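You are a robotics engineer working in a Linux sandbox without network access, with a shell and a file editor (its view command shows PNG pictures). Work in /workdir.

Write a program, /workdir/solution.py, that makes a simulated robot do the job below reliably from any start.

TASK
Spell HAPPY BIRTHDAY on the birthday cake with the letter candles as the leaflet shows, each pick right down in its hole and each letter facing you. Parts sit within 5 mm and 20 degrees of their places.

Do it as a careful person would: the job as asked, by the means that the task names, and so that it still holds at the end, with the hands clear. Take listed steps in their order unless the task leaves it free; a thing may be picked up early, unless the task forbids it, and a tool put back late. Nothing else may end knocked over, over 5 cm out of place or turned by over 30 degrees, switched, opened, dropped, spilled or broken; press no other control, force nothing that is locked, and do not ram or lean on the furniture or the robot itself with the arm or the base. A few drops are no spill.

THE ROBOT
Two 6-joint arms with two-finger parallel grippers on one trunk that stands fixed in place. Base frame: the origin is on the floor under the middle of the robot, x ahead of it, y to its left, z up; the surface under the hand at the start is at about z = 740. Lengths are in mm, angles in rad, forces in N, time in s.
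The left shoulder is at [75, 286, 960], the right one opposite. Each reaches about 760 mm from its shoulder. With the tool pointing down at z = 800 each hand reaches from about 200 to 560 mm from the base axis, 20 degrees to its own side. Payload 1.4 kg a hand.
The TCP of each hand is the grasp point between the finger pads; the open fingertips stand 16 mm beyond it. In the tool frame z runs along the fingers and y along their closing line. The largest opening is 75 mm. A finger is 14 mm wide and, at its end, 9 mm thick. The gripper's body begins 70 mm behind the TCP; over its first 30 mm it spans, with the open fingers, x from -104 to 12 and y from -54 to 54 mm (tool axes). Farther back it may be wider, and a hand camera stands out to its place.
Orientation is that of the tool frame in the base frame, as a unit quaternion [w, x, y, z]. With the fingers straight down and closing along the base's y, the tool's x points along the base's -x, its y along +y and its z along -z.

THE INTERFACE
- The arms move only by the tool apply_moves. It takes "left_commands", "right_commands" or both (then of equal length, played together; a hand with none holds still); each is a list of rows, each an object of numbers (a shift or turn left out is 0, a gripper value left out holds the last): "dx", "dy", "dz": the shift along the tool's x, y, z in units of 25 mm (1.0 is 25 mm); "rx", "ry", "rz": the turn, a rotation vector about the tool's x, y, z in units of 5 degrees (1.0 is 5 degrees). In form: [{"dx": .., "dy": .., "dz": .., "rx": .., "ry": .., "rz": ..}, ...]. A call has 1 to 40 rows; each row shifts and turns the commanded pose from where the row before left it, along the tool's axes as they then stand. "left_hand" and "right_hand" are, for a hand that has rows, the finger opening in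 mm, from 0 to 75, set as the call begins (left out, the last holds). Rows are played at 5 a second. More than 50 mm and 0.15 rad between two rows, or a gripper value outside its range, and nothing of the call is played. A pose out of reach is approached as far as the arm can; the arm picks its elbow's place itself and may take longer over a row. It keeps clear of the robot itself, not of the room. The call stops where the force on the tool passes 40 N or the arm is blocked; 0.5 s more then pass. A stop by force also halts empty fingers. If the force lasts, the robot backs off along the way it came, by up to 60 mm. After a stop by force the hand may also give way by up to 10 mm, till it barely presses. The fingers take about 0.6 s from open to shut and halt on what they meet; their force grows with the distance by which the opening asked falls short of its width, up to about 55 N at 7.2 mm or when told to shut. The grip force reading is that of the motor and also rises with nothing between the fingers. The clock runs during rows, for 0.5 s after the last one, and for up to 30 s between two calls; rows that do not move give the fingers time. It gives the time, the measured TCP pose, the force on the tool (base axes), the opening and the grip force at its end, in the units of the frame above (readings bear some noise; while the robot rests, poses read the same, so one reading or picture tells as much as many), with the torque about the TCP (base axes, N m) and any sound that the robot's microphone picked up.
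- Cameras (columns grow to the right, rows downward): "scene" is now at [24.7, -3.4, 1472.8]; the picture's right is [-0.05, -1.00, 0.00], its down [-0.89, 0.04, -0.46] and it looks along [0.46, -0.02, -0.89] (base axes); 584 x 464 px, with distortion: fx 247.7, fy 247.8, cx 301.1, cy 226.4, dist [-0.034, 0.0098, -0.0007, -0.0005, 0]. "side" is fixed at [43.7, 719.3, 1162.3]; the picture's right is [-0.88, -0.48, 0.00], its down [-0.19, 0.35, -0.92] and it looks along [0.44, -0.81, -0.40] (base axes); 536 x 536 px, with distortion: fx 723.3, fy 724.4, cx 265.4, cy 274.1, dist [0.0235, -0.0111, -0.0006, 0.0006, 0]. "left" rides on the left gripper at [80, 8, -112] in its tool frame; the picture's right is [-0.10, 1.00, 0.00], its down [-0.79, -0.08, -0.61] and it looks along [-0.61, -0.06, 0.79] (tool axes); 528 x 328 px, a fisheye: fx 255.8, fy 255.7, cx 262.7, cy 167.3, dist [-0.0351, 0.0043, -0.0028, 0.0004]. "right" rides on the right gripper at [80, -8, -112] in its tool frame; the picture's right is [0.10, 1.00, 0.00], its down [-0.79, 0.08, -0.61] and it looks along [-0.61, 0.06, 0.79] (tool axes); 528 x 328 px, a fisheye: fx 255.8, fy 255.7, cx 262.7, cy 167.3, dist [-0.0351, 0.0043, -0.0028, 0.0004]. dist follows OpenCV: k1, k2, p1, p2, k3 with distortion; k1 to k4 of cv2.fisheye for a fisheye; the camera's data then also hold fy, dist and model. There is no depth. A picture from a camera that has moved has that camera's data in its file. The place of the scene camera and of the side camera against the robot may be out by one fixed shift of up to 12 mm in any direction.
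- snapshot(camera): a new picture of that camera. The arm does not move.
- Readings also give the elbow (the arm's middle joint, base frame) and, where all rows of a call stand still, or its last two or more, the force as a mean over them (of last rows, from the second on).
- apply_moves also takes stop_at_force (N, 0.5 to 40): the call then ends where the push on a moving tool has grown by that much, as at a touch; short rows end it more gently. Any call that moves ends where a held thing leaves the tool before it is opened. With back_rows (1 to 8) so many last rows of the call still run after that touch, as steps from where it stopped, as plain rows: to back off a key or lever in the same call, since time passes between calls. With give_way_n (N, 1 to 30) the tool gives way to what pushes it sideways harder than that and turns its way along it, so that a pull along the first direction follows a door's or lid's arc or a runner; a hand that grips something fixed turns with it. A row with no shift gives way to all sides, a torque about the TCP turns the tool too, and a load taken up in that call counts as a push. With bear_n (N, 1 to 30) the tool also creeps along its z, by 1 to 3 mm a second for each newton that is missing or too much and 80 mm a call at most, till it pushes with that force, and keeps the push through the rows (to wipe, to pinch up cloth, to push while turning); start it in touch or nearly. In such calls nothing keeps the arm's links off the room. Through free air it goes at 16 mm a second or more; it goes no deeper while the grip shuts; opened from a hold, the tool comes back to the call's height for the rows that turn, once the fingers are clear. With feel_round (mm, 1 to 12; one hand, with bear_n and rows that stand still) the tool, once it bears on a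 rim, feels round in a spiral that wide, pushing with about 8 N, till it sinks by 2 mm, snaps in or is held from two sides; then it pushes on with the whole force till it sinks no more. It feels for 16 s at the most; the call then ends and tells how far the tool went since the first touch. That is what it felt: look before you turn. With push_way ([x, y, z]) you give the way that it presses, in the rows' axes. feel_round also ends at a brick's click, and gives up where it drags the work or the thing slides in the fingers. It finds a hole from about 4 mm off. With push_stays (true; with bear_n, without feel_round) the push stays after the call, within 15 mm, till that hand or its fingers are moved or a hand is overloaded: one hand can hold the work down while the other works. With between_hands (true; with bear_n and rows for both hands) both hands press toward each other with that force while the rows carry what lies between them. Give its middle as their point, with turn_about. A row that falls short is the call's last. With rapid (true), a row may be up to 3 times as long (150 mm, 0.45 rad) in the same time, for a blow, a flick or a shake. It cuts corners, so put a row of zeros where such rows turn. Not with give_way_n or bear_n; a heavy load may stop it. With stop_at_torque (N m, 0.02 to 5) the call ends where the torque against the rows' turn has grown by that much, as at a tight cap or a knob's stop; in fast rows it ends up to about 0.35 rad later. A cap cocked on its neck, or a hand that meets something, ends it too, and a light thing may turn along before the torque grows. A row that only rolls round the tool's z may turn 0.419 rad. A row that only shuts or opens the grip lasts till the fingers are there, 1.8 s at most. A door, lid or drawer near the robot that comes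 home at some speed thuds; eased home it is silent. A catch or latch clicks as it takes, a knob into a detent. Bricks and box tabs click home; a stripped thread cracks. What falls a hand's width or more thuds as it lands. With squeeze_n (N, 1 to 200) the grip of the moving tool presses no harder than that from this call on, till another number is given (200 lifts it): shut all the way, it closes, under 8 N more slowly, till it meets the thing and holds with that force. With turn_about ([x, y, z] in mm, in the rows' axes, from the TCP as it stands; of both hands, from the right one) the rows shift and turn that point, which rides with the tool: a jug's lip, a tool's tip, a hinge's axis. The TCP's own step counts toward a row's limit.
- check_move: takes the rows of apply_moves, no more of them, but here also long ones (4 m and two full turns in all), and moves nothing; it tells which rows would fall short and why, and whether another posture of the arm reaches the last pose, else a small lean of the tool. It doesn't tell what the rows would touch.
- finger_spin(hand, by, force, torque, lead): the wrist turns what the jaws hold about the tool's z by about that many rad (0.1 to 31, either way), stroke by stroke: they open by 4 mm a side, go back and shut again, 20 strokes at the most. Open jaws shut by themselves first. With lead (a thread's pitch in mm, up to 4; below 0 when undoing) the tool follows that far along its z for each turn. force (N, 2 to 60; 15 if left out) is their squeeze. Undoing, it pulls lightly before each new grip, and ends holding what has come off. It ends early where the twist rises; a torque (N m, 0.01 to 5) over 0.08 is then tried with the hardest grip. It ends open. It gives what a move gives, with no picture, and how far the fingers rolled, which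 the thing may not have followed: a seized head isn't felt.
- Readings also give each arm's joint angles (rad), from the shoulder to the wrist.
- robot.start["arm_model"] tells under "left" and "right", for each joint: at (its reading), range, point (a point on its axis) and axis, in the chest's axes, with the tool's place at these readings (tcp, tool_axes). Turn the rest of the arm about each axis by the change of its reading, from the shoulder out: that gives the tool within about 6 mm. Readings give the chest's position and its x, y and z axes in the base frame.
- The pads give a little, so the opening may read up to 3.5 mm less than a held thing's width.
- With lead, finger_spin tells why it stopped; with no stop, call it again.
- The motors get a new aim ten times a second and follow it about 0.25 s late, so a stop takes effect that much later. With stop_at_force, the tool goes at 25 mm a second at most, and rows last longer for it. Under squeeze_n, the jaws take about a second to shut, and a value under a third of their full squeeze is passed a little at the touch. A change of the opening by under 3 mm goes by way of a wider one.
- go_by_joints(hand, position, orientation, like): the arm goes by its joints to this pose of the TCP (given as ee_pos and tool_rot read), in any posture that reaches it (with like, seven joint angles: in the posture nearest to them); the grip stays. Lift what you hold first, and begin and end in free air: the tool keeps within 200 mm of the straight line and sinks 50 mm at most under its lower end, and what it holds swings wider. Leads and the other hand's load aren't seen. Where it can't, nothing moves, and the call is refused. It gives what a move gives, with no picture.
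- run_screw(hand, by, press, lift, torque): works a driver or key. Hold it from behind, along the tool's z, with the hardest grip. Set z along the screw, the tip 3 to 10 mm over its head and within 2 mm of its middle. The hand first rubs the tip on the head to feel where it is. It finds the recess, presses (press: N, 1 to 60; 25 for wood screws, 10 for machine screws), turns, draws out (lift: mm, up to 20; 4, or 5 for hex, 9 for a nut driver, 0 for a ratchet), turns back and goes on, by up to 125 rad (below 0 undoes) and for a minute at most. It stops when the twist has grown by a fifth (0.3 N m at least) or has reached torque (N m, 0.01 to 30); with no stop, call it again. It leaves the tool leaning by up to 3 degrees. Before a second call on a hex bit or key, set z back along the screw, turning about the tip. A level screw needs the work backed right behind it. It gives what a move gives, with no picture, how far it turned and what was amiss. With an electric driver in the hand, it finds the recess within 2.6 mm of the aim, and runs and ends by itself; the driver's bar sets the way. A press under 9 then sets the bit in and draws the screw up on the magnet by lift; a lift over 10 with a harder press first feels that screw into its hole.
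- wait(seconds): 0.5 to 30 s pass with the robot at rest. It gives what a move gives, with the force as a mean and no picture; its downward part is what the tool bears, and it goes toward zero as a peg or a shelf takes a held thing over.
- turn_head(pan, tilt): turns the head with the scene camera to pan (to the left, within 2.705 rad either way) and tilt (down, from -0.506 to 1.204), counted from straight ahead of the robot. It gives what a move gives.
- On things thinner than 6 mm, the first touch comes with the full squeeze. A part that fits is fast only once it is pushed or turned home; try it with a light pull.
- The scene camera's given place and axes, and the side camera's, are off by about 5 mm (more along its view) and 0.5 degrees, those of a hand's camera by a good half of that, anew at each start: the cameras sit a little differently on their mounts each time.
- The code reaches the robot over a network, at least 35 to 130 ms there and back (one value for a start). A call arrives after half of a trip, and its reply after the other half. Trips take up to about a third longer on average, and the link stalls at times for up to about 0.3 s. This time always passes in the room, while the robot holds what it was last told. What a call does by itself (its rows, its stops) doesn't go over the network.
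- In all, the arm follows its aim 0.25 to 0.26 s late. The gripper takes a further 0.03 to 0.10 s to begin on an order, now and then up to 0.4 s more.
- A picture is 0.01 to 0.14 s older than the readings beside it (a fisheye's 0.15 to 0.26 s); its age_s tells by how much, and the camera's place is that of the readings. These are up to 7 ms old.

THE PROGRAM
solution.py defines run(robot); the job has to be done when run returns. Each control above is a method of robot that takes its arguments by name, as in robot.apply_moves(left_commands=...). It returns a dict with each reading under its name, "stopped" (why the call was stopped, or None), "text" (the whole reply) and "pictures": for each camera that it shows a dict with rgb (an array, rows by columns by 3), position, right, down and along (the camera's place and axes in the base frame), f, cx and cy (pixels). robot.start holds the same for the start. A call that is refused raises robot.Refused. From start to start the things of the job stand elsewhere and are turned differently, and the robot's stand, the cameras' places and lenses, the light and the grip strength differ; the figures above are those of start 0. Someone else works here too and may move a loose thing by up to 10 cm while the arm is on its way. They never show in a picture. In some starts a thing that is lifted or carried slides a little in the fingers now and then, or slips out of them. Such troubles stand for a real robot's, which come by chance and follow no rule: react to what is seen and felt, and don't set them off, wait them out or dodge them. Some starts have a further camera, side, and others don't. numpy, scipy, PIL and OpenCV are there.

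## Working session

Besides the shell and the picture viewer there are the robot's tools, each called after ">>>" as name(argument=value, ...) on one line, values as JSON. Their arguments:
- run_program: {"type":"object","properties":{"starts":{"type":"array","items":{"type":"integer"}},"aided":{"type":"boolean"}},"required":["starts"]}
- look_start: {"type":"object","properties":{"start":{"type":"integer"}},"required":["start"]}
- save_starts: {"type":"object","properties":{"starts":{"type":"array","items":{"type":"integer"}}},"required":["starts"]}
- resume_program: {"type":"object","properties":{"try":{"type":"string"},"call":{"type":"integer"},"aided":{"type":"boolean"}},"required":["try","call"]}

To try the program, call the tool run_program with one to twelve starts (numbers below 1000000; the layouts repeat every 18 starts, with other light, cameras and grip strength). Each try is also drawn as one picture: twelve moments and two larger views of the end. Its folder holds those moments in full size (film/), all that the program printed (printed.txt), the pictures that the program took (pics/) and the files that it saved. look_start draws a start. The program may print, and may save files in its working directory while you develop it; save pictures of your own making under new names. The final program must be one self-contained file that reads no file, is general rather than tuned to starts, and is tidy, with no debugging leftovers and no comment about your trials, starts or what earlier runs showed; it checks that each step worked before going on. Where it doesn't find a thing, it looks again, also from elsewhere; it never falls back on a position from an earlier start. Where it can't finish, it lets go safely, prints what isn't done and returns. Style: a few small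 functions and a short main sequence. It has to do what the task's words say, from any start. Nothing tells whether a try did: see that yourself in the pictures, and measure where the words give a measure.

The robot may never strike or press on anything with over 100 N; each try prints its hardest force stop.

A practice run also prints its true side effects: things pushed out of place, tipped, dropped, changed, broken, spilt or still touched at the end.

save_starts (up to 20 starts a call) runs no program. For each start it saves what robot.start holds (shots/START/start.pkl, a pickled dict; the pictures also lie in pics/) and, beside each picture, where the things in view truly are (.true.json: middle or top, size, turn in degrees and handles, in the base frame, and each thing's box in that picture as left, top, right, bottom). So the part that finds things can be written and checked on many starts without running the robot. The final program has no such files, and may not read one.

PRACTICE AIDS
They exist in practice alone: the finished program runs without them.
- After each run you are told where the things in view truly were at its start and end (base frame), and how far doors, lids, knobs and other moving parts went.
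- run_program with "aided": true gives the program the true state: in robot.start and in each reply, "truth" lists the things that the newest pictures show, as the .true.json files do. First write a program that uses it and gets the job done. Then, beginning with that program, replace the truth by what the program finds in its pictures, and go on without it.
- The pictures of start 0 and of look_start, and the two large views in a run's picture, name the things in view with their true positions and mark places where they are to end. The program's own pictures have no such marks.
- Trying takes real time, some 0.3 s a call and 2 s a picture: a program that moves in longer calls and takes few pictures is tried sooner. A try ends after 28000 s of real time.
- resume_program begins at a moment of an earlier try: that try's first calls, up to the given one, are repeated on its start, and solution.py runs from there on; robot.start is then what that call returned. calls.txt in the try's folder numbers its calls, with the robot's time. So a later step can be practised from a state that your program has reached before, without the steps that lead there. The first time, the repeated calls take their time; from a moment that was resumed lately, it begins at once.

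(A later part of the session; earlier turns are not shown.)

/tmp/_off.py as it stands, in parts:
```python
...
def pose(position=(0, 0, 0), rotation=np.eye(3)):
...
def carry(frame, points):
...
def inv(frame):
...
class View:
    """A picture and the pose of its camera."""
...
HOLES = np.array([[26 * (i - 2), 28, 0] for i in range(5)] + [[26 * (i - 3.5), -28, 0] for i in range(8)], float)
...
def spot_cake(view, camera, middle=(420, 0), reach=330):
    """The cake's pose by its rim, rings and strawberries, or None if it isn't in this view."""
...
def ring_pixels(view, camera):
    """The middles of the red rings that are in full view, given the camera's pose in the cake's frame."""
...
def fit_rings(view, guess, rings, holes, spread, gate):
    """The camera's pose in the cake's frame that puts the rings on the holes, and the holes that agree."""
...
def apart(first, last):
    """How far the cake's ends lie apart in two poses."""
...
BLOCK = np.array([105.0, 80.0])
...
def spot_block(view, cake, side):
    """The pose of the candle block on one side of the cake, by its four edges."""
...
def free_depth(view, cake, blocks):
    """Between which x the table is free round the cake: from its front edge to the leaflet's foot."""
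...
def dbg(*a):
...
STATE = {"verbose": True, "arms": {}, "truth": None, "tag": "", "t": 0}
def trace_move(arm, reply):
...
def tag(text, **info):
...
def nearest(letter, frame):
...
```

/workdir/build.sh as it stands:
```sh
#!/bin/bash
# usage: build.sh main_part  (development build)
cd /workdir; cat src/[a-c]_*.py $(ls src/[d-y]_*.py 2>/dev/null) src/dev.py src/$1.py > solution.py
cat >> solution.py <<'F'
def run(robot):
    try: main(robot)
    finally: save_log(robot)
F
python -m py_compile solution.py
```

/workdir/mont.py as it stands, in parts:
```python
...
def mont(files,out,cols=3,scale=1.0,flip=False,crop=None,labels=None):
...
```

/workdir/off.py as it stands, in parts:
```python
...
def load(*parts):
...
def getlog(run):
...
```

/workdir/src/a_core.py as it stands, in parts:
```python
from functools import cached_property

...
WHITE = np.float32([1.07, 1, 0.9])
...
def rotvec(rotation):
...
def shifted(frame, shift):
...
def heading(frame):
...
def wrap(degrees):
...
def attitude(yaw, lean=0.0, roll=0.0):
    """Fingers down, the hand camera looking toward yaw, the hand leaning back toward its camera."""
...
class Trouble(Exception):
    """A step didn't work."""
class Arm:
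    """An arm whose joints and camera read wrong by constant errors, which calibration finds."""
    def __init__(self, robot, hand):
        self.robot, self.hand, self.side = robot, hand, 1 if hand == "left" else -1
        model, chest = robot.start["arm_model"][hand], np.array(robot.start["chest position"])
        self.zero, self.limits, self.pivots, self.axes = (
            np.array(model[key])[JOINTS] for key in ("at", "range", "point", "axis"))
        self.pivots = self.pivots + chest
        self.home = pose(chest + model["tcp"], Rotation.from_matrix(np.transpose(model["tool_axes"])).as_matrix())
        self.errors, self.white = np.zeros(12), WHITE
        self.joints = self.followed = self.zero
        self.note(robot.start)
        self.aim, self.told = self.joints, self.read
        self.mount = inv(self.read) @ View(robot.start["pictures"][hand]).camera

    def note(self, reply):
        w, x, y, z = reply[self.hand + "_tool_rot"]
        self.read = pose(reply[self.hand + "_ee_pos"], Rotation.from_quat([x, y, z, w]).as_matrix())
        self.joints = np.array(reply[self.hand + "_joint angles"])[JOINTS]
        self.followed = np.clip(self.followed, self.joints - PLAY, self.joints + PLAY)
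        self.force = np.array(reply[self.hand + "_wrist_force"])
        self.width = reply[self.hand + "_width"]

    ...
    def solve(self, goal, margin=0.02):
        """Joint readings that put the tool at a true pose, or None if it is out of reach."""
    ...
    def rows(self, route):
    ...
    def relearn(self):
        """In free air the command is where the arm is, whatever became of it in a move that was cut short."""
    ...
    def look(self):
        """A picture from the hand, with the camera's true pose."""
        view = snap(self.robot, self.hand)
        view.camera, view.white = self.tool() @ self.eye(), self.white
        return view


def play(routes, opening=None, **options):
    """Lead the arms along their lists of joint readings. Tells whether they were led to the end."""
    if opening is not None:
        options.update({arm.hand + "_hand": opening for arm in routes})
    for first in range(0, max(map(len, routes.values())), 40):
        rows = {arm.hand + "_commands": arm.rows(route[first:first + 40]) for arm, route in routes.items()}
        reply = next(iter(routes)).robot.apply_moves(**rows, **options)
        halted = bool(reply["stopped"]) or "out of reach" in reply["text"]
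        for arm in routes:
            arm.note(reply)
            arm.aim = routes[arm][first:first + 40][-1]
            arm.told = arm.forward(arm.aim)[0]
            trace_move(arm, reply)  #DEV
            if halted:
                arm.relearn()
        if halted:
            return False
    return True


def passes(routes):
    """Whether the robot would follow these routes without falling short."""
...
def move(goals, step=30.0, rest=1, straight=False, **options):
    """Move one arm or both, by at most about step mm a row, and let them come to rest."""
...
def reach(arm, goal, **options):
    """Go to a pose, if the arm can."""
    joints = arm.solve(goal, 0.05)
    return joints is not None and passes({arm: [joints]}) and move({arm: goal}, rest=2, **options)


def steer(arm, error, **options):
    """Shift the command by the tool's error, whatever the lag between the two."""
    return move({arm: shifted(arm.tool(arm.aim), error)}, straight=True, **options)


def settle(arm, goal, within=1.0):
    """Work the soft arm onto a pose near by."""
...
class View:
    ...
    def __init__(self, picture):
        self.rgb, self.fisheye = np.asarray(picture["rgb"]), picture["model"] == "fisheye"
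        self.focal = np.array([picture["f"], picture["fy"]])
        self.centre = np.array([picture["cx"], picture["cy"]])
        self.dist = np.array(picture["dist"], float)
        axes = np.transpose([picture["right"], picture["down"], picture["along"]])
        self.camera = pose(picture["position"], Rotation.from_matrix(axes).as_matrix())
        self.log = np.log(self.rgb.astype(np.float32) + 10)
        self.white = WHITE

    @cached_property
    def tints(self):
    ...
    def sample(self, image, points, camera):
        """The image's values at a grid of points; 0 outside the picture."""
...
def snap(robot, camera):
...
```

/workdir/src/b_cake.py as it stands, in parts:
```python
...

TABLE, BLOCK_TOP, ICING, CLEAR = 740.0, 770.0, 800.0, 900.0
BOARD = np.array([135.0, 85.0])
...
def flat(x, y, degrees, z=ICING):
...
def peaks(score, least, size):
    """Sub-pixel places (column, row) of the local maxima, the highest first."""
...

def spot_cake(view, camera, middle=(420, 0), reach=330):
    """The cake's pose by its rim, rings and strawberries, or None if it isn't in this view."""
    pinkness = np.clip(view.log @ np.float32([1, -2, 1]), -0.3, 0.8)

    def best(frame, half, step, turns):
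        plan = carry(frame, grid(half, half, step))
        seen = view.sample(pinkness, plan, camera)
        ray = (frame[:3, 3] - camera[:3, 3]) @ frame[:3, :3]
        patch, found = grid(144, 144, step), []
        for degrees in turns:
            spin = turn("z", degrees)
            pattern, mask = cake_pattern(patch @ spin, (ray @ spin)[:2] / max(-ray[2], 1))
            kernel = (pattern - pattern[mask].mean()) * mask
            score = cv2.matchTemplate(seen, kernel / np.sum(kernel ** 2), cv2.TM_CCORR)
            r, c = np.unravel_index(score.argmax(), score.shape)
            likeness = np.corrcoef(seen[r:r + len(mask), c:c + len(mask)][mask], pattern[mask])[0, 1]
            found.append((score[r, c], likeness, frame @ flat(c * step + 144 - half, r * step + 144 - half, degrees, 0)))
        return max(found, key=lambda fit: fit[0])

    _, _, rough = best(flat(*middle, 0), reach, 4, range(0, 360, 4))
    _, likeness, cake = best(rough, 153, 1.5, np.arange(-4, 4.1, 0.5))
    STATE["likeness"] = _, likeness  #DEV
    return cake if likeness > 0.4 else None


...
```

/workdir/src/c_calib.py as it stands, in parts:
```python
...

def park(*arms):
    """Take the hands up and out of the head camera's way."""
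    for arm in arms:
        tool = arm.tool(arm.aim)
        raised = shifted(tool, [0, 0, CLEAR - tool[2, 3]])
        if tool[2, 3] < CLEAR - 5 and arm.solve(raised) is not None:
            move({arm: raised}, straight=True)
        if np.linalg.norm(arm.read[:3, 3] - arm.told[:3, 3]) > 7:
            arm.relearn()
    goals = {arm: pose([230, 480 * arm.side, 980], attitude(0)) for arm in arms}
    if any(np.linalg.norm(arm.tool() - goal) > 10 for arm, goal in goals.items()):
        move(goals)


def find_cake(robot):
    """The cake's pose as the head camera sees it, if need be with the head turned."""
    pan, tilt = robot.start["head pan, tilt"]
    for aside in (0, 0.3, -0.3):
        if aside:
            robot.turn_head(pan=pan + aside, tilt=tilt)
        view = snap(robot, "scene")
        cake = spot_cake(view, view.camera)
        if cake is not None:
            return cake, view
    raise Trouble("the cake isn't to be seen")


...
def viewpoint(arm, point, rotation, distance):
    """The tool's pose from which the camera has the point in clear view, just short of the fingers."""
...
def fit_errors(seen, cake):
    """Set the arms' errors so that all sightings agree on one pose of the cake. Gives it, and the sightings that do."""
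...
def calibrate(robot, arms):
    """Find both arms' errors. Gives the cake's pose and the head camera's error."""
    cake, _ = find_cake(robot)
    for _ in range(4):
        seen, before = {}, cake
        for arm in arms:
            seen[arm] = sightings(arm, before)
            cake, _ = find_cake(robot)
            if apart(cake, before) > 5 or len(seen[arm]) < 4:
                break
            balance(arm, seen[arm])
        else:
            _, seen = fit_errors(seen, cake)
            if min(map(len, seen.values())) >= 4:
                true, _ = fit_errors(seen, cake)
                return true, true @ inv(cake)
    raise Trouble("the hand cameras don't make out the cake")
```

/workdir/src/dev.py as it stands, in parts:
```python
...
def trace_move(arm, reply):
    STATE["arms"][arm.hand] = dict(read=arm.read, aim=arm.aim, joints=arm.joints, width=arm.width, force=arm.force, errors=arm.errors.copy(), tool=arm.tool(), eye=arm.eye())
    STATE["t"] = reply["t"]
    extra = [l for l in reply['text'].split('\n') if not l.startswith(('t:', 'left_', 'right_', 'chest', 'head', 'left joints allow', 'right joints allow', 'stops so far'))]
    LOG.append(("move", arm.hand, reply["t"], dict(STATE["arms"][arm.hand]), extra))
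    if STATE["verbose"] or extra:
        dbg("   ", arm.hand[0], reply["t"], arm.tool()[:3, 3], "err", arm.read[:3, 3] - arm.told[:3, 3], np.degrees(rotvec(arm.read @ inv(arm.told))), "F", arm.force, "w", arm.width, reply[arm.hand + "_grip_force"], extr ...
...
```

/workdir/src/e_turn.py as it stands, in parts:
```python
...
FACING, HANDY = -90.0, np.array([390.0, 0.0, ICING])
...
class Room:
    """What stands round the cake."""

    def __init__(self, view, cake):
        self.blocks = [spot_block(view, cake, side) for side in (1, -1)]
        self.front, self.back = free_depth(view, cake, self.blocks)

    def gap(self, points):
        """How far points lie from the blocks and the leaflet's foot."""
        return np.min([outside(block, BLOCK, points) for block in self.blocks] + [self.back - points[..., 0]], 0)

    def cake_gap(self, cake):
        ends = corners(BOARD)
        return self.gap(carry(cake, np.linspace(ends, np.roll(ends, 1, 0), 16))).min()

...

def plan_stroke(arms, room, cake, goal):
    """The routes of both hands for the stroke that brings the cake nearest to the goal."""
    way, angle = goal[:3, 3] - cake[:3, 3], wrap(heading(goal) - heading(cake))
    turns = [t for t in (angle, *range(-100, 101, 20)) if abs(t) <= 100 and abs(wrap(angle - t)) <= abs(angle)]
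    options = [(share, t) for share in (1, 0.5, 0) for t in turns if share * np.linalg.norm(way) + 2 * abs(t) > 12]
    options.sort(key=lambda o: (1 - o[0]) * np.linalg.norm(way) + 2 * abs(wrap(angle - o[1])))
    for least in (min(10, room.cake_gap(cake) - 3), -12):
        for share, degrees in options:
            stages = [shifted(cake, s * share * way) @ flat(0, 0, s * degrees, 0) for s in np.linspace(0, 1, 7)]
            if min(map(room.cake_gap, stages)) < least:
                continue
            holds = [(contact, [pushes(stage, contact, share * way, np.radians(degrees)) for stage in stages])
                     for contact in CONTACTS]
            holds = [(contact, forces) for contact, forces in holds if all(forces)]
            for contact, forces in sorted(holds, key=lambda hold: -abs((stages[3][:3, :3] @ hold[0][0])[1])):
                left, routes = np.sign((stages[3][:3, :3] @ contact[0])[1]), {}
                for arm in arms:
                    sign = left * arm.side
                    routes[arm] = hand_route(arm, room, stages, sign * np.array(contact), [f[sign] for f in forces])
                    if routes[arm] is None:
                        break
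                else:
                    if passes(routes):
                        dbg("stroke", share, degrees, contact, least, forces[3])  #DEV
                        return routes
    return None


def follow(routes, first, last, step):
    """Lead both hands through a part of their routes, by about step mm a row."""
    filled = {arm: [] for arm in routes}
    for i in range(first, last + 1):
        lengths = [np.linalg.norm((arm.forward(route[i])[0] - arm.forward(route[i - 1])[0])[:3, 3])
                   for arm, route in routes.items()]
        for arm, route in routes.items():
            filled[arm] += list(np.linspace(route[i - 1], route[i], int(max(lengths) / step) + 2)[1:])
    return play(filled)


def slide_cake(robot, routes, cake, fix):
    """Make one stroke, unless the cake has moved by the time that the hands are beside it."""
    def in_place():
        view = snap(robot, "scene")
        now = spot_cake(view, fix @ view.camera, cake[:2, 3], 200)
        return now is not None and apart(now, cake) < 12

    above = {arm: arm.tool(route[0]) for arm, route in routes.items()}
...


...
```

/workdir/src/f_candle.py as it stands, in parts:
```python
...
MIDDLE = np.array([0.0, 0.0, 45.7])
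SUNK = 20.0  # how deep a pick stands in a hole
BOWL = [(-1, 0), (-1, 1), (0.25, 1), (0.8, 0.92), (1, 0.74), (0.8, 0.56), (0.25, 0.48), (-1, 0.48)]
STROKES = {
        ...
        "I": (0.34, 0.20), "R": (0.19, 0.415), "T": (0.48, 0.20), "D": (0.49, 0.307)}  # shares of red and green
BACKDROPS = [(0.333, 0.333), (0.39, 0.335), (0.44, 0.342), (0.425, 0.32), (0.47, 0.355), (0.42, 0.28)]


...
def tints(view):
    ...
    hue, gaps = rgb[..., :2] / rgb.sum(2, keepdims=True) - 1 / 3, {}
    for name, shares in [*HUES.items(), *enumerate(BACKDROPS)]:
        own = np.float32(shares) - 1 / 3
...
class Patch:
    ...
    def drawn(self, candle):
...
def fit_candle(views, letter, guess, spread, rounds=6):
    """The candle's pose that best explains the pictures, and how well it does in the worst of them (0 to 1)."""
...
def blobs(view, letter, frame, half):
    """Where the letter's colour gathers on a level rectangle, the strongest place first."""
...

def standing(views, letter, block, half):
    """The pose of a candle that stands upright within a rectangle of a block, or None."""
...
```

View /workdir/v/a.png

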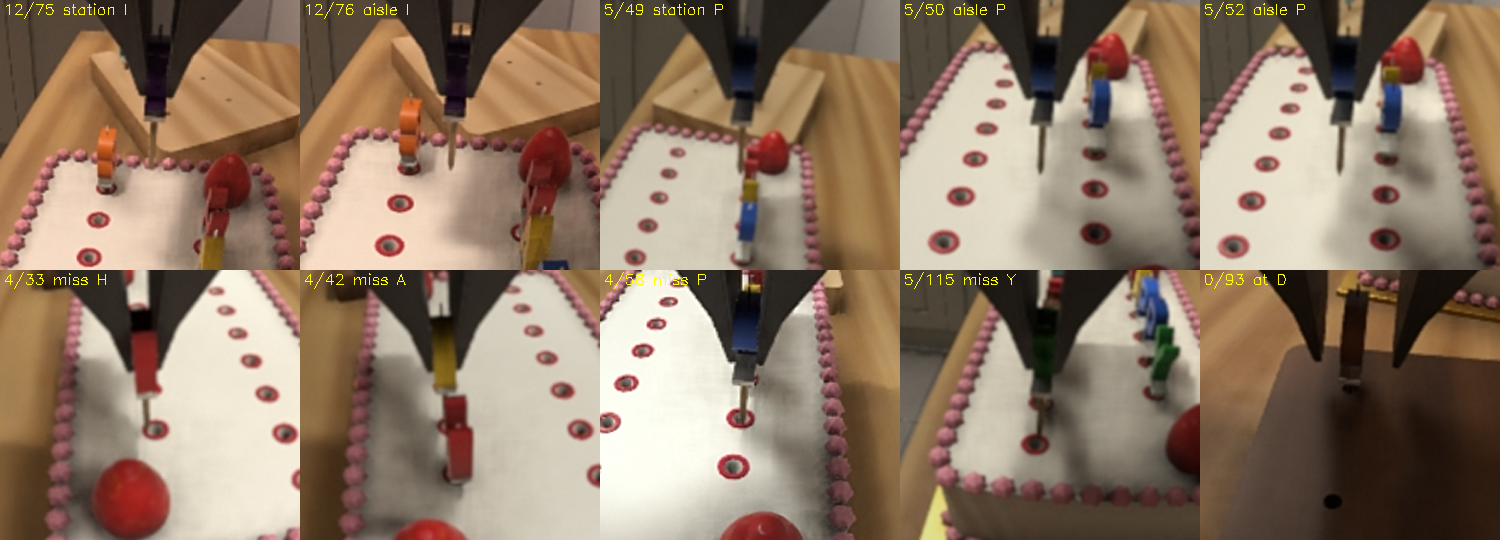

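```bash
cd /workdir
cat > an16.py <<'E'
from off import *
import numpy as np, cv2,sys
g=load('a_core','b_cake','c_calib','d_table','e_turn','f_candle','g_place'); globals().update({k:v for k,v in g.items() if not k.startswith('__')})
g['dbg']=lambda *a:None
np.set_printoptions(precision=1)
res={}
for run in sorted(glob.glob('runs/'+sys.argv[1]+'*')):
    st,S,L=getlog(run[5:]); out=[]; out2=[]
    for k,e in enumerate(S):
        if e['tag']=='station':
            first=e['info']['held']; missed=False
            a=e['arms'][e['cam']]; v=View(e['pic']); v.camera=a['tool']@a['eye']; c=e['info']['cake']
            f=spot_cake(v,v.camera,c[:2,3],250); out2.append(f"{STATE['likeness'][1]:.2f}/{'-' if f is None else round(apart(f,c))}")
        if e['tag']=='miss': missed=True
        if e['tag']=='push' and not missed:
            a=e['arms'][e['cam']]; i=e['info']; hole=i['hole']; v=View(e['pic']); v.camera=a['tool']@a['eye']; c=i['cake']
            guess=inv(c)@v.camera
            cam,m=fit_rings(v,guess,ring_pixels(v,guess),HOLES[hole+1:],np.array([0.4,0.4,0.5,4,4,4]),9)
            if len(m)<2: continue
            tool=cam@inv(a['eye']); true=carry(inv(tool),HOLES[hole]-[0,0,22])
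            s=1 if e['cam']=='left' else -1
            d=carry(inv(i['held']),true)*[s,s,1]; res.setdefault((hole,i['letter']),[]).append(d)
    print(run[9:],' '.join(out2))
for k in sorted(res): print(k,len(res[k]),np.mean(res[k],0),np.std(res[k],0))
E
python an16.py 011
```

```text
start0 0.55/5 0.58/1 0.56/2 0.58/2 0.55/7 0.58/6 0.48/6 0.53/6 0.44/3 0.42/2 0.55/2 0.62/2 0.62/4
start1 0.55/2 0.58/1 0.55/4 0.56/2 0.53/4 0.59/5 0.47/4 0.52/5 0.44/4 0.58/2 0.63/9
start12 0.56/5 0.57/2 0.55/2 0.57/1 0.56/4 0.63/7 0.46/4 0.56/3 0.49/3 0.42/3 0.57/3 0.61/7 0.61/6
start3 0.52/1 0.57/2 0.56/4 0.57/4 0.53/6 0.60/4 0.48/7 0.51/8 0.48/5 0.41/3 0.55/2 0.60/3 0.60/3
start4 0.54/3 0.59/1 0.58/3 0.56/1 0.56/5 0.59/5 0.47/5 0.52/5 0.49/2 0.44/2 0.54/1 0.62/5 0.60/2
start5 0.55/2 0.56/2 0.55/2 0.36/- 0.53/11 0.58/4 0.47/9 0.54/9 0.41/6 0.52/6 0.51/9 0.58/5
(0, 'H') 5 [-1.3 -0.3  1.5] [0.4 0.1 0.4]
(1, 'A') 5 [ 0.1 -0.3 -0. ] [0.6 0.2 0.7]
(2, 'P') 6 [-1.2 -0.3  1.5] [0.3 0.1 0.5]
(3, 'P') 4 [-2.   0.1  3. ] [0.3 0.1 0.6]
(4, 'Y') 6 [-0.  -0.2  0.1] [0.3 0.2 0.6]
(6, 'I') 6 [-0.1  0.1  0.7] [0.9 0.2 1.3]
(7, 'R') 1 [-1.9 -0.3  1.8] [0. 0. 0.]
(8, 'T') 4 [-1.2  0.1  2. ] [1.  0.2 1.2]
(9, 'H') 6 [ 0.8  0.4 -0.9] [0.8 0.2 0.9]
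(10, 'D') 5 [-1.   0.1  1.9] [1.5 0.2 1.6]
```

```bash
cd /workdir && cat >> off.py <<'E'
def whites(S,g):
    import numpy as np
    W={}
    for h in('left','right'):
        w=[]
        for e in S:
            if e['cam']==h and 'white' in e['arms'].get(h,{}) and e['tag']!='calib': W[h]=e['arms'][h]['white']; break
            if e['cam']==h and e['tag'] in('calib','cake','') and len(w)<5:
                v=g['View'](e['pic']); px=v.log[100:170,200:330].reshape(-1,3); b=px.sum(1); px=px[(b>np.percentile(b,50))]; px=np.median(px,0); w.append(px-px[1])
        else: W[h]=np.exp(np.median(w,0)).astype(np.float32) if w else g['WHITE']
    return W
def mkview(e,W,g):
    a=e['arms'][e['cam']]; v=g['View'](e['pic']); v.camera=a['tool']@a['eye']; v.white=W[e['cam']]; return v
def loadall():
    import os
    g=load(*[f[:-3] for f in sorted(os.listdir('/workdir/src')) if f[1]=='_' and f[0]!='z']); g['dbg']=lambda *a:None; return g
E
sed -i 's/tool=arm.tool(), eye=arm.eye())/tool=arm.tool(), eye=arm.eye(), white=arm.white)/' src/dev.py
cat > an17.py <<'E'
from off import *
import numpy as np, cv2,sys
g=loadall(); globals().update({k:v for k,v in g.items() if not k.startswith('__')})
ims=[]
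for run in sorted(glob.glob('runs/'+sys.argv[1]+'*')):
    st,S,L=getlog(run[5:]); W=whites(S,g); out=[]
    for k,e in enumerate(S):
        if e['tag']=='up':
            v=mkview(e,W,g); i=e['info']; seat=i['cake']@pose(HOLES[i['hole']]-[0,0,22])
            f,o=fit_candle([v],i['letter'],seat,[1,1,3,1,1,2]); out.append(f"{i['letter']}{o:.2f}/{(f-seat)[2,3]:.0f}")
            if 'start4' in run or 'start0' in run: p=STATE['patches'][0]; ims.append(np.uint8(255*np.dstack([p.drawn(f),p.seen,np.maximum(p.seen,.3*(1-p.weight))])))
    print(run[9:],' '.join(out))
mont(ims,'v/a.png',cols=13,scale=1.8,flip=True)
E
python an17.py 011; cp v/a.png v/b.png; python show3.py 7 1.3 170 20 340 200 '011_start4:up:.*'; python -c "
import cv2,numpy as np
a,b=cv2.imread('v/a.png'),cv2.imread('v/b.png'); w=max(a.shape[1],b.shape[1]); cv2.imwrite('v/a.png',np.vstack([np.pad(x,((0,0),(0,w-x.shape[1]),(0,0))) for x in (a,b)]))"
```

```text
start0 H0.66/-1 A0.63/-3 P0.79/-1 P0.64/4 Y0.76/-1 B0.63/-2 I0.83/0 R0.80/-3 T0.69/1 H0.64/1 D0.37/0 A0.71/0 Y0.77/-0
start1 H0.62/-1 A0.71/-3 P0.80/-1 P0.66/4 Y0.74/0 B0.71/-2 I0.83/2 R0.83/-2 H0.52/-1 D0.23/-1 Y0.66/1
start12 H0.61/0 A0.51/-3 P0.81/-2 P0.64/3 Y0.70/1 B0.68/-2 I0.83/2 R0.81/-2 T0.76/1 H0.53/1 D0.49/3 A0.56/0 Y0.70/1
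start3 H0.60/-1 A0.61/-1 P0.74/-2 P0.66/4 Y0.67/0 B0.65/-2 I0.86/3 R0.77/-2 T0.71/1 H0.41/1 D0.22/-1 A0.49/-1 Y0.70/2
start4 H0.47/-2 A0.55/-3 P0.77/-2 P0.67/4 Y0.67/-0 B0.51/-2 I0.84/3 R0.82/-1 T0.76/3 H0.63/1 D0.42/4 A0.69/1 Y0.74/1
start5 H0.64/-1 A0.62/-2 P0.80/-2 P0.64/4 Y0.77/2 B0.72/-2 I0.80/2 R0.83/-2 H0.31/2 D0.17/-1 A0.43/-1 Y0.70/1
```

View /workdir/v/a.png

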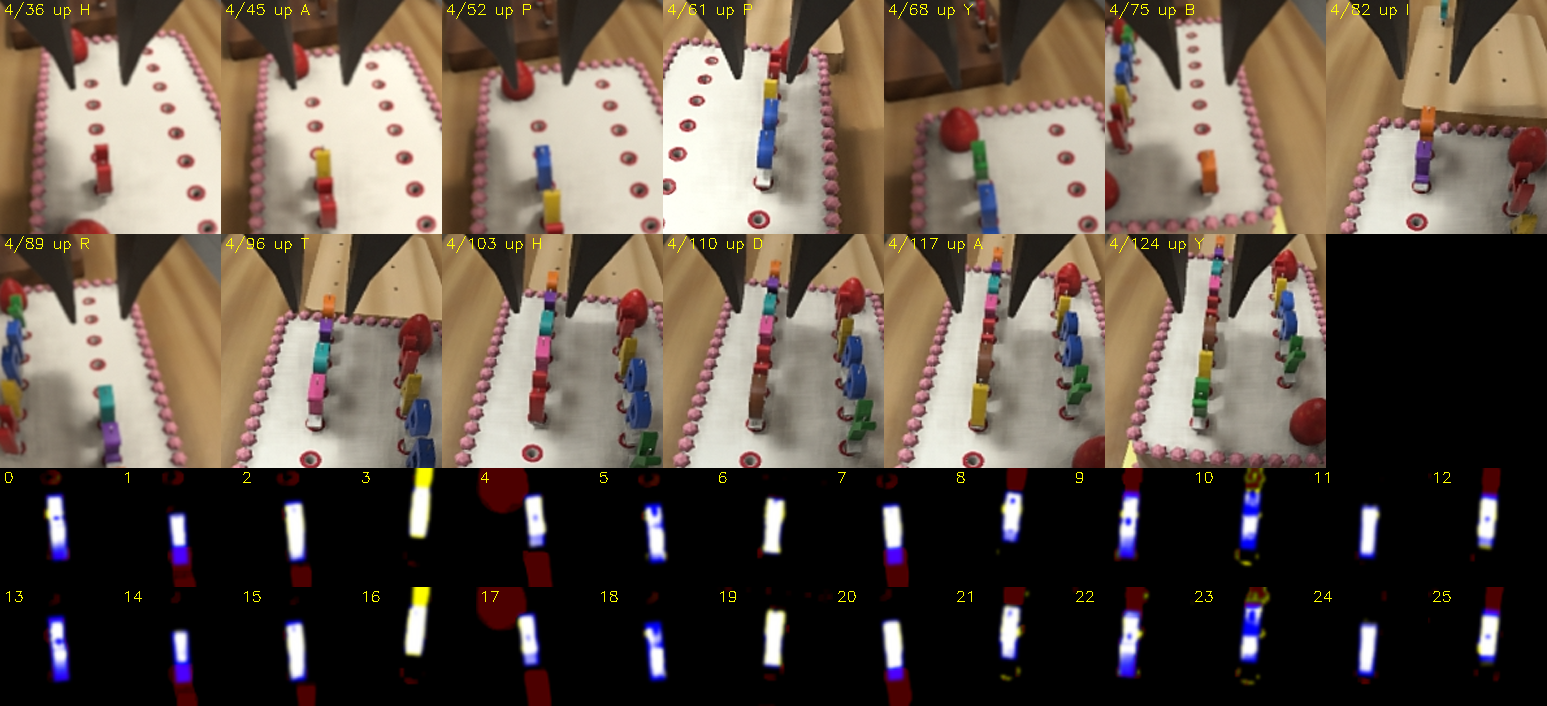

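```bash
cd /workdir && cp -r src src_v1 && python - <<'E'
def sub(p,*pairs):
    s=open(p).read()
    for a,b in pairs:
        assert a in s,(p,a)
        s=s.replace(a,b)
    open(p,'w').write(s)
sub('src/a_core.py',
('''        self.errors, self.white = np.zeros(12), WHITE
''','''        self.errors, self.white = np.zeros(12), WHITE
        self.held = None  # the pose of a held candle in the tool's frame
'''),
('''        self.force = np.array(reply[self.hand + "_wrist_force"])
''','''        self.force = np.array(reply[self.hand + "_wrist_force"])  #DEV
'''),
('''        """A picture from the hand, with the camera's true pose."""
        view =''','''        """A picture from the hand at rest, with the camera's true pose."""
        reply = self.robot.wait(seconds=0.5)
        self.note(reply)
        trace_move(self, reply)  #DEV
        view ='''),
('''    """Lead the arms along their lists of joint readings. Tells whether they were led to the end."""''','''    """Lead the arms along their lists of joint readings."""'''),
('''        if halted:
            return False
    return True
''','''        if halted:
            raise Trouble(f"a move was cut short ({reply['stopped'] or 'out of reach'})")
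'''),
('''    return joints is not None and passes({arm: [joints]}) and move({arm: goal}, rest=2, **options)
''','''    if joints is None or not passes({arm: [joints]}):
        return False
    move({arm: goal}, **options)
    return True
'''),
('''    return move({arm: shifted(arm.tool(arm.aim), error)}''','''    move({arm: shifted(arm.tool(arm.aim), error)}'''),
('''        self.white = WHITE

    @cached''','''        self.white, self.backdrops = WHITE, ON_CAKE + WOODS

    @cached'''),
)
sub('src/f_candle.py',
('''BACKDROPS = [(0.333, 0.333), (0.39, 0.335), (0.44, 0.342), (0.425, 0.32), (0.47, 0.355), (0.42, 0.28)]
''','''ON_CAKE = [(0.333, 0.333), (0.42, 0.28)]
WOODS = [(0.39, 0.335), (0.44, 0.342), (0.425, 0.32), (0.47, 0.355)]
'''),('enumerate(BACKDROPS)','enumerate(view.backdrops)'),
('''SUNK = 20.0  # how deep a pick stands in a hole
''','''IN_BLOCK, IN_CAKE = 20.0, 22.0  # how deep a pick stands in a hole
'''))
s=open('src/f_candle.py').read(); s=s[:s.index('def standing')]+'''def standing(view, letter, block):
    """The pose of a candle that stands on a block, or None."""
    level = shifted(block, MIDDLE - [0, 0, IN_BLOCK])
    fits = [fit_candle([view], letter, flat(*spot[:2], heading(block), BLOCK_TOP - IN_BLOCK), [2, 2, 10, 10, 10, 2])
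            for spot in blobs(view, letter, level, BLOCK)[:3]]
    candle, overlap = max(fits, key=lambda fit: fit[1], default=(None, 0))
    STATE["overlap"] = [round(float(f[1]), 2) for f in fits]  #DEV
    return candle if overlap > 0.5 else None
'''
open('src/f_candle.py','w').write(s)
s=open('src/c_calib.py').read(); a=s.index('def park'); b=s.index('def find_cake')
s=s[:a]+'''def rise(arm):
    """Lift the hand clear: first slowly and straight up, then, at the end of its reach, a little inward too."""
    for lift, step in ((32, 8), (np.inf, 30)):
        tool = arm.tool(arm.aim)
        inward = (arm.pivots[0] - tool[:3, 3]) * [1, 1, 0]
        ways = [[0, 0, min(lift, CLEAR - tool[2, 3])] + pull * inward for pull in (0, 0.03, 0.06, 0.1)]
        ways = [way for way in ways if way[2] > 5 and arm.solve(shifted(tool, way)) is not None]
        if ways:
            steer(arm, ways[0], step=step, rest=0)


def park(*arms):
    """Take the hands up and out of the head camera's way."""
    goals = {arm: pose([230, 480 * arm.side, 980], attitude(0)) for arm in arms}
    for arm in arms:
        with suppress(Trouble):
            rise(arm)
        if np.linalg.norm(arm.read[:3, 3] - arm.told[:3, 3]) > 10:
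            arm.relearn()
    if any(np.linalg.norm(arm.tool() - goal) > 10 for arm, goal in goals.items()):
        move(goals)


'''+s[b:]
s=s.replace("Gives the cake's pose and the head camera's error.","Gives the head camera's error.").replace("                true, _ = fit_errors(seen, cake)\n                return true, true @ inv(cake)\n","                return fit_errors(seen, cake)[0] @ inv(cake)\n")
open('src/c_calib.py','w').write(s)
sub('src/a_core.py',('from functools import','from contextlib import suppress\nfrom functools import'))
sub('src/b_cake.py',("800.0, 900.0","800.0, 905.0"),
('def spot_cake(view, camera, middle=(420, 0), reach=330):','def spot_cake(view, middle=(420, 0), reach=330, least=0.4):'),
("    pinkness = np.clip(view.log @ np.float32([1, -2, 1]), -0.3, 0.8)\n","    camera, pinkness = view.camera, np.clip(view.log @ np.float32([1, -2, 1]), -0.3, 0.8)\n"),
("likeness > 0.4 else","likeness > least else"))
sub('src/c_calib.py',("spot_cake(view, view.camera)","spot_cake(view)"))
s=open('src/e_turn.py').read()
s=s.replace('''    """What stands round the cake."""

    def __init__(self, view, cake):
        self.blocks = [spot_block(view, cake, side) for side in (1, -1)]
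        self.front, self.back = free_depth(view, cake, self.blocks)
''','''    """The cake and what stands round it."""

    def __init__(self, robot, arms, fix):
        self.robot, self.arms, self.fix = robot, arms, fix
        self.look()

    def look(self):
        """Find everything anew with the head camera."""
        park(*self.arms)
        tag("room scene", fix=self.fix)  #DEV
        cake, view = find_cake(self.robot)
        self.cake, view.camera = self.fix @ cake, self.fix @ view.camera
        self.blocks = [spot_block(view, self.cake, side) for side in (1, -1)]
        self.front, self.back = free_depth(view, self.cake, self.blocks)
        self.stock = {arm: set(WORDS) for arm in self.arms}  # the letters that may stand on each arm's block
        dbg("cake", self.cake[:2, 3], round(heading(self.cake)), "room", round(self.front), round(self.back), [(b[:2, 3], round(heading(b))) for b in self.blocks], "gap", round(self.cake_gap(self.cake)))  #DEV

    def check_cake(self):
        view = snap(self.robot, "scene")
        view.camera = self.fix @ view.camera
        now = spot_cake(view, self.cake[:2, 3], 200)
        if now is None or apart(now, self.cake) > 12:
            raise Trouble("the cake has moved")
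''')
s=s.replace("def plan_stroke(arms, room, cake, goal):","def plan_stroke(room, goal):").replace('''    way, angle = goal[:3, 3] - cake''','''    cake = room.cake
    way, angle = goal[:3, 3] - cake''').replace("                for arm in arms:\n                    sign","                for arm in room.arms:\n                    sign")
s=s.replace("    return play(filled)","    play(filled)")
s=s[:s.index('def slide_cake')]+'''def slide_cake(room, routes):
    """Make one stroke, unless the cake has moved by the time that the hands are beside it."""
    last = len(routes[room.arms[0]]) - 1
    move({arm: arm.tool(route[0]) for arm, route in routes.items()}, opening=0, squeeze_n=10)
    room.check_cake()
    follow(routes, 1, 1, 15)
    room.check_cake()
    follow(routes, 2, last - 1, 8)
    follow(routes, last, last, 20)


def face_cake(room):
    """Bring the cake round to face the robot, within reach of both hands."""
    for strokes_left in range(9, -1, -1):
        goal = room.spot(room.cake)
        off, askew = np.linalg.norm(goal[:2, 3] - room.cake[:2, 3]), abs(wrap(heading(room.cake) - FACING))
        routes = plan_stroke(room, goal) if strokes_left and (off > 30 or askew > 5) else None
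        if routes is None:
            break
        with suppress(Trouble):
            slide_cake(room, routes)
        room.look()
    if askew > 12:
        raise Trouble("the cake can't be turned to face the front")
'''
open('src/e_turn.py','w').write(s)
E
cat > src/g_place.py <<'E'


# ---------------------------------------------------------------- taking a candle

WORDS = "HAPPYBIRTHDAY"
GRIP = 51.0  # how far above the pick's point the fingers hold a letter
OUTLOOKS = [(-30, 25), (-10, 25), (-50, 20), (-30, 10), (10, 15), (-60, 10), (-10, 40), (-70, 25)]


def survey(room, arm, point, yaw, skip=0):
    """A hand's picture of a place from its front; with skip, from elsewhere."""
    park(*(other for other in room.arms if other is not arm))
    for aside, lean in np.roll(OUTLOOKS, -skip, 0):
        if reach(arm, viewpoint(arm, point, attitude(yaw + 90 + arm.side * aside, lean), 235), opening=75):
            return arm.look()
    raise Trouble(f"the {arm.hand} hand can't get a look")


def find_candle(room, letter, attempt):
    """The arm on whose block the letter stands, the candle's pose and the picture that shows it."""
    for arm, block in zip(room.arms, room.blocks):
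        if letter in room.stock[arm]:
            tag("survey", block=block)  #DEV
            front = survey(room, arm, carry(block, [0, -15, 20]), heading(block), 2 * attempt)
            candles = {name: standing(front, name, block) for name in room.stock[arm]}
            room.stock[arm] = {name for name, candle in candles.items() if candle is not None and name != letter}
            if candles[letter] is not None:
                dbg("standing", candles[letter][:3, 3], round(heading(candles[letter])), nearest(letter, candles[letter]), sorted(room.stock[arm]))  #DEV
                return arm, candles[letter], front
    raise Trouble(f"no {letter} is to be seen")


def plan_grip(arm, candle, mouth):
    """The tool's pose at the grip, in the candle's frame, and its skew, which spins the candle as the grip shuts."""
    for skew in (0, 15, -15, 30, -30, 45, -45):
        for lean in (20, 30, 12, 38):
            hold = pose([0, 0, GRIP], attitude(90 - 90 * arm.side, lean))
            grip = flat(0, 0, skew, 0) @ hold
            stops = [shifted(candle, [0, 0, 55]) @ grip, candle @ grip, shifted(candle, [0, 0, 80]) @ grip,
                     shifted(mouth, [0, 0, 55]) @ hold, shifted(mouth, [0, 0, -40]) @ hold]
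            route = [arm.solve(stop, 0.08) for stop in stops]
            if all(joints is not None for joints in route) and passes({arm: route}):
                dbg("grip", skew, lean)  #DEV
                return grip, skew
    raise Trouble(f"the {arm.hand} hand can't reach the candle")


def squared(held):
    """A candle's pose in the tool's frame, once the fingers have squared it up between them."""
    back = np.array([0, np.sign(held[1, 1]), 0])
    up = held[:3, 2] * [1, 0, 1] / np.linalg.norm(held[[0, 2], 2])
    return pose(carry(held, MIDDLE) * [1, 0, 1], np.transpose([np.cross(back, up), back, up])) @ pose(-MIDDLE)


def refit(views, letter, candle, spread):
    """The upright pose of a candle that should stand near a known one."""
    candle, overlap = fit_candle(views, letter, candle, spread)
    dbg("fit", STATE["tag"], candle[:3, 3], round(heading(candle)), round(overlap, 2))  #DEV
    if overlap < 0.25:
        raise Trouble(f"the {letter} isn't where it should be")
    return flat(*carry(candle, MIDDLE)[:2], heading(candle), candle[2, 3])


def take(arm, letter, candle, front, mouth):
    """Grip a standing candle and draw it out. Gives the tool's pose at the grip."""
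    grip, skew = plan_grip(arm, candle, mouth)
    move({arm: shifted(candle, [0, 0, 55]) @ grip}, opening=26 + abs(skew) / 4)
    tag("above", letter=letter, candle=candle)  #DEV
    above = arm.look()
    candle = refit([front, above], letter, candle, [1, 1, 3, 6, 6, 6])
    move({arm: candle @ grip}, straight=True, step=12)
    settle(arm, candle @ grip, 1.5)
    tag("at", letter=letter, candle=candle)  #DEV
    candle = refit([above, arm.look()], letter, candle, [1, 1, 2, 2, 2, 2])
    settle(arm, candle @ grip, 2)
    play({arm: [arm.aim] * 5}, opening=0, squeeze_n=20)
    if not 4 < arm.width < 11:
        raise Trouble(f"the fingers haven't shut on the {letter}")
    origin = arm.tool()
    arm.held = squared(inv(origin) @ candle @ flat(0, 0, skew, 0))
    rise(arm)
    return origin


# ---------------------------------------------------------------- putting it in

def find_tip(arm, view):
    """Move the held candle's point the shortest way onto the line of sight where the picture shows it."""
    step, eye = 0.25, arm.eye()
    y, z = np.meshgrid(np.arange(-12, 12.1, step), np.arange(-25, 28, step))
    tan = np.clip(view.log[..., 1] - view.log[..., 2], -0.1, 0.7)
    seen = view.sample(tan, carry(arm.held, np.stack([0 * y, y, z], -1)), eye)
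    y, z = np.meshgrid(np.arange(-3.5, 3.6, step), np.arange(-7, 11, step))
    pick = cv2.GaussianBlur(np.float32(np.abs(y) < 1.3 * np.clip(z / 5, -1, 1)), (0, 0), 0.6 / step)
    spots = peaks(cv2.matchTemplate(seen, pick, cv2.TM_CCOEFF_NORMED), 0.8, 9) * step + [3.5 - 12, 7 - 25]
    dbg("aisle tip", np.r_[0, spots[0]] if len(spots) else None, "w", arm.width, nearest(STATE["info"]["letter"], arm.tool()))  #DEV
    if not len(spots):
        raise Trouble("the pick's point isn't to be seen")
    ray = carry(arm.held, [0, *spots[0]]) - eye[:3, 3]
    arm.held = pose(eye[:3, 3] + ray * (ray @ (arm.held - eye)[:3, 3]) / (ray @ ray), arm.held[:3, :3])


def by_rings(view, cake, holes):
    """The cake's pose, refined by the rings of these holes."""
    guess = inv(cake) @ view.camera
    camera, matched = fit_rings(view, guess, ring_pixels(view, guess), holes, np.array([0.3, 0.3, 0.7, 3, 3, 3]), 9)
    dbg("rings", len(matched), (camera - guess)[:3, 3], np.degrees(rotvec(camera @ inv(guess))))  #DEV
    return view.camera @ inv(camera)


def lower(arm, mouth):
    """Lower the pick by short steps that keep it over the hole. Tells whether it went in."""
    def tip():
        return (arm.tool() @ arm.held - mouth)[:3, 3]

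    move({arm: shifted(mouth, [0, 0, 16]) @ inv(arm.held)}, straight=True, step=10)
    path = [tip()]  #DEV
    for _ in range(10):
        if tip()[2] < 3.5 or (arm.tool() - arm.tool(arm.aim))[2, 3] > 12:
            break
        steer(arm, np.r_[-0.7 * tip()[:2], -3.5])
        path.append(tip())  #DEV
    steer(arm, np.r_[-0.4 * tip()[:2], -18], step=4)
    dbg("lower", *path, tip())  #DEV
    return tip()[2] < -5


def seat(arm, mouth, depth):
    """Push the candle home, ease off and let go."""
    for _ in range(4):
        steer(arm, [0, 0, -12], step=4)
        if (arm.tool() - arm.tool(arm.aim))[2, 3] > 12:
            break
    dbg("push", (inv(mouth) @ arm.tool() @ arm.held)[:3, 3], "lag", (arm.tool() - arm.tool(arm.aim))[:3, 3])  #DEV
    if (arm.tool() @ arm.held - mouth)[2, 3] > 5 - depth:
        raise Trouble("the pick doesn't go right down")
    let_go(arm)


def let_go(arm):
    move({arm: arm.tool()}, rest=2)
    arm.held = None
    play({arm: [arm.aim] * 3}, opening=min(arm.width + 13, 75))
    rise(arm)


def put(room, arm, letter, hole):
    """Put the held candle into its hole. The camera looks along the row, so it takes aim from between the rows."""
    (x, y, _), free = HOLES[hole], HOLES[hole:]
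    move({arm: room.cake @ pose([np.clip(x, -55, 55), 0, 52]) @ inv(arm.held)})
    tag("station", letter=letter, held=arm.held, cake=room.cake, hole=hole)  #DEV
    view = arm.look()
    seen = spot_cake(view, room.cake[:2, 3], 250, 0.3)
    if seen is None or apart(seen, room.cake) > 16:
        raise Trouble("the cake has moved")
    cake = by_rings(view, room.cake, free)
    for _ in range(5):
        move({arm: cake @ pose([x, y - 20 * np.sign(y), 14]) @ inv(arm.held)}, straight=True, step=15)
        tag("aisle", letter=letter, held=arm.held, cake=cake, hole=hole)  #DEV
        view = arm.look()
        find_tip(arm, view)
        cake = by_rings(view, cake, free)
        mouth = cake @ pose(HOLES[hole])
        if lower(arm, mouth):
            break
        tag("miss", letter=letter, held=arm.held, cake=cake, hole=hole)  #DEV
        view = arm.look()
        camera, ray = inv(by_rings(view, cake, free)) @ view.camera, carry(inv(arm.eye()), arm.held[:3, 3])
        dbg("MISS", (inv(arm.held) @ pose(carry(arm.eye(), -ray * camera[2, 3] / (camera[2, :3] @ ray))))[:3, 3], nearest(letter, mouth))  #DEV
        arm.held = pose(carry(arm.eye(), -ray * camera[2, 3] / (camera[2, :3] @ ray)), arm.held[:3, :3])
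        move({arm: shifted(mouth, [0, 0, 14]) @ inv(arm.held)}, straight=True, step=8)
    else:
        raise Trouble("the pick doesn't find its hole")
    seat(arm, mouth, IN_CAKE)
    room.cake = flat(*cake[:2, 3], heading(cake))
    tag("up", letter=letter, cake=cake, hole=hole)  #DEV
    view = arm.look()
    view.backdrops = ON_CAKE
    dbg("placed", nearest(letter, mouth))  #DEV
    refit([view], letter, shifted(mouth, [0, 0, -IN_CAKE]), [1, 1, 3, 1, 1, 2])
E
cat > src/exp7.py <<'E'
def main(robot):
    arms=[Arm(robot,h) for h in ('left','right')]
    STATE['verbose']=False
    park(*arms); tag('calib')
    room=Room(robot,arms,calibrate(robot,arms))
    face_cake(room)
    for hole,letter in enumerate(WORDS):
        dbg('=====',hole,letter,STATE['t'])
        for attempt in range(3):
            try:
                if all(a.held is None for a in arms):
                    arm,candle,front=find_candle(room,letter,attempt)
                    take(arm,letter,candle,front,room.cake@pose(HOLES[hole]))
                put(room,arm,letter,hole)
                break
            except Trouble as t:
                print(hole,letter,t); dbg('TROUBLE',t,arm.tool()[:3,3],arm.width); tag('trouble',letter=letter); arm.look()
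                if arm.width<4: arm.held=None
                room.look(); dbg([(x['name'][:6],x['centre'],x['yaw'],x['tilt']) for x in STATE['truth'] or [] if x['tilt']>5 or 'letter' not in x['name']])
        if arm.held is not None: return
    for arm in arms:
        tag('final',cake=room.cake); survey(room,arm,carry(room.cake,[0,0,20]),heading(room.cake),1)
    park(*arms); tag('scene'); snap(robot,'scene')
E
./build.sh exp7
```

```text
(no output)
```

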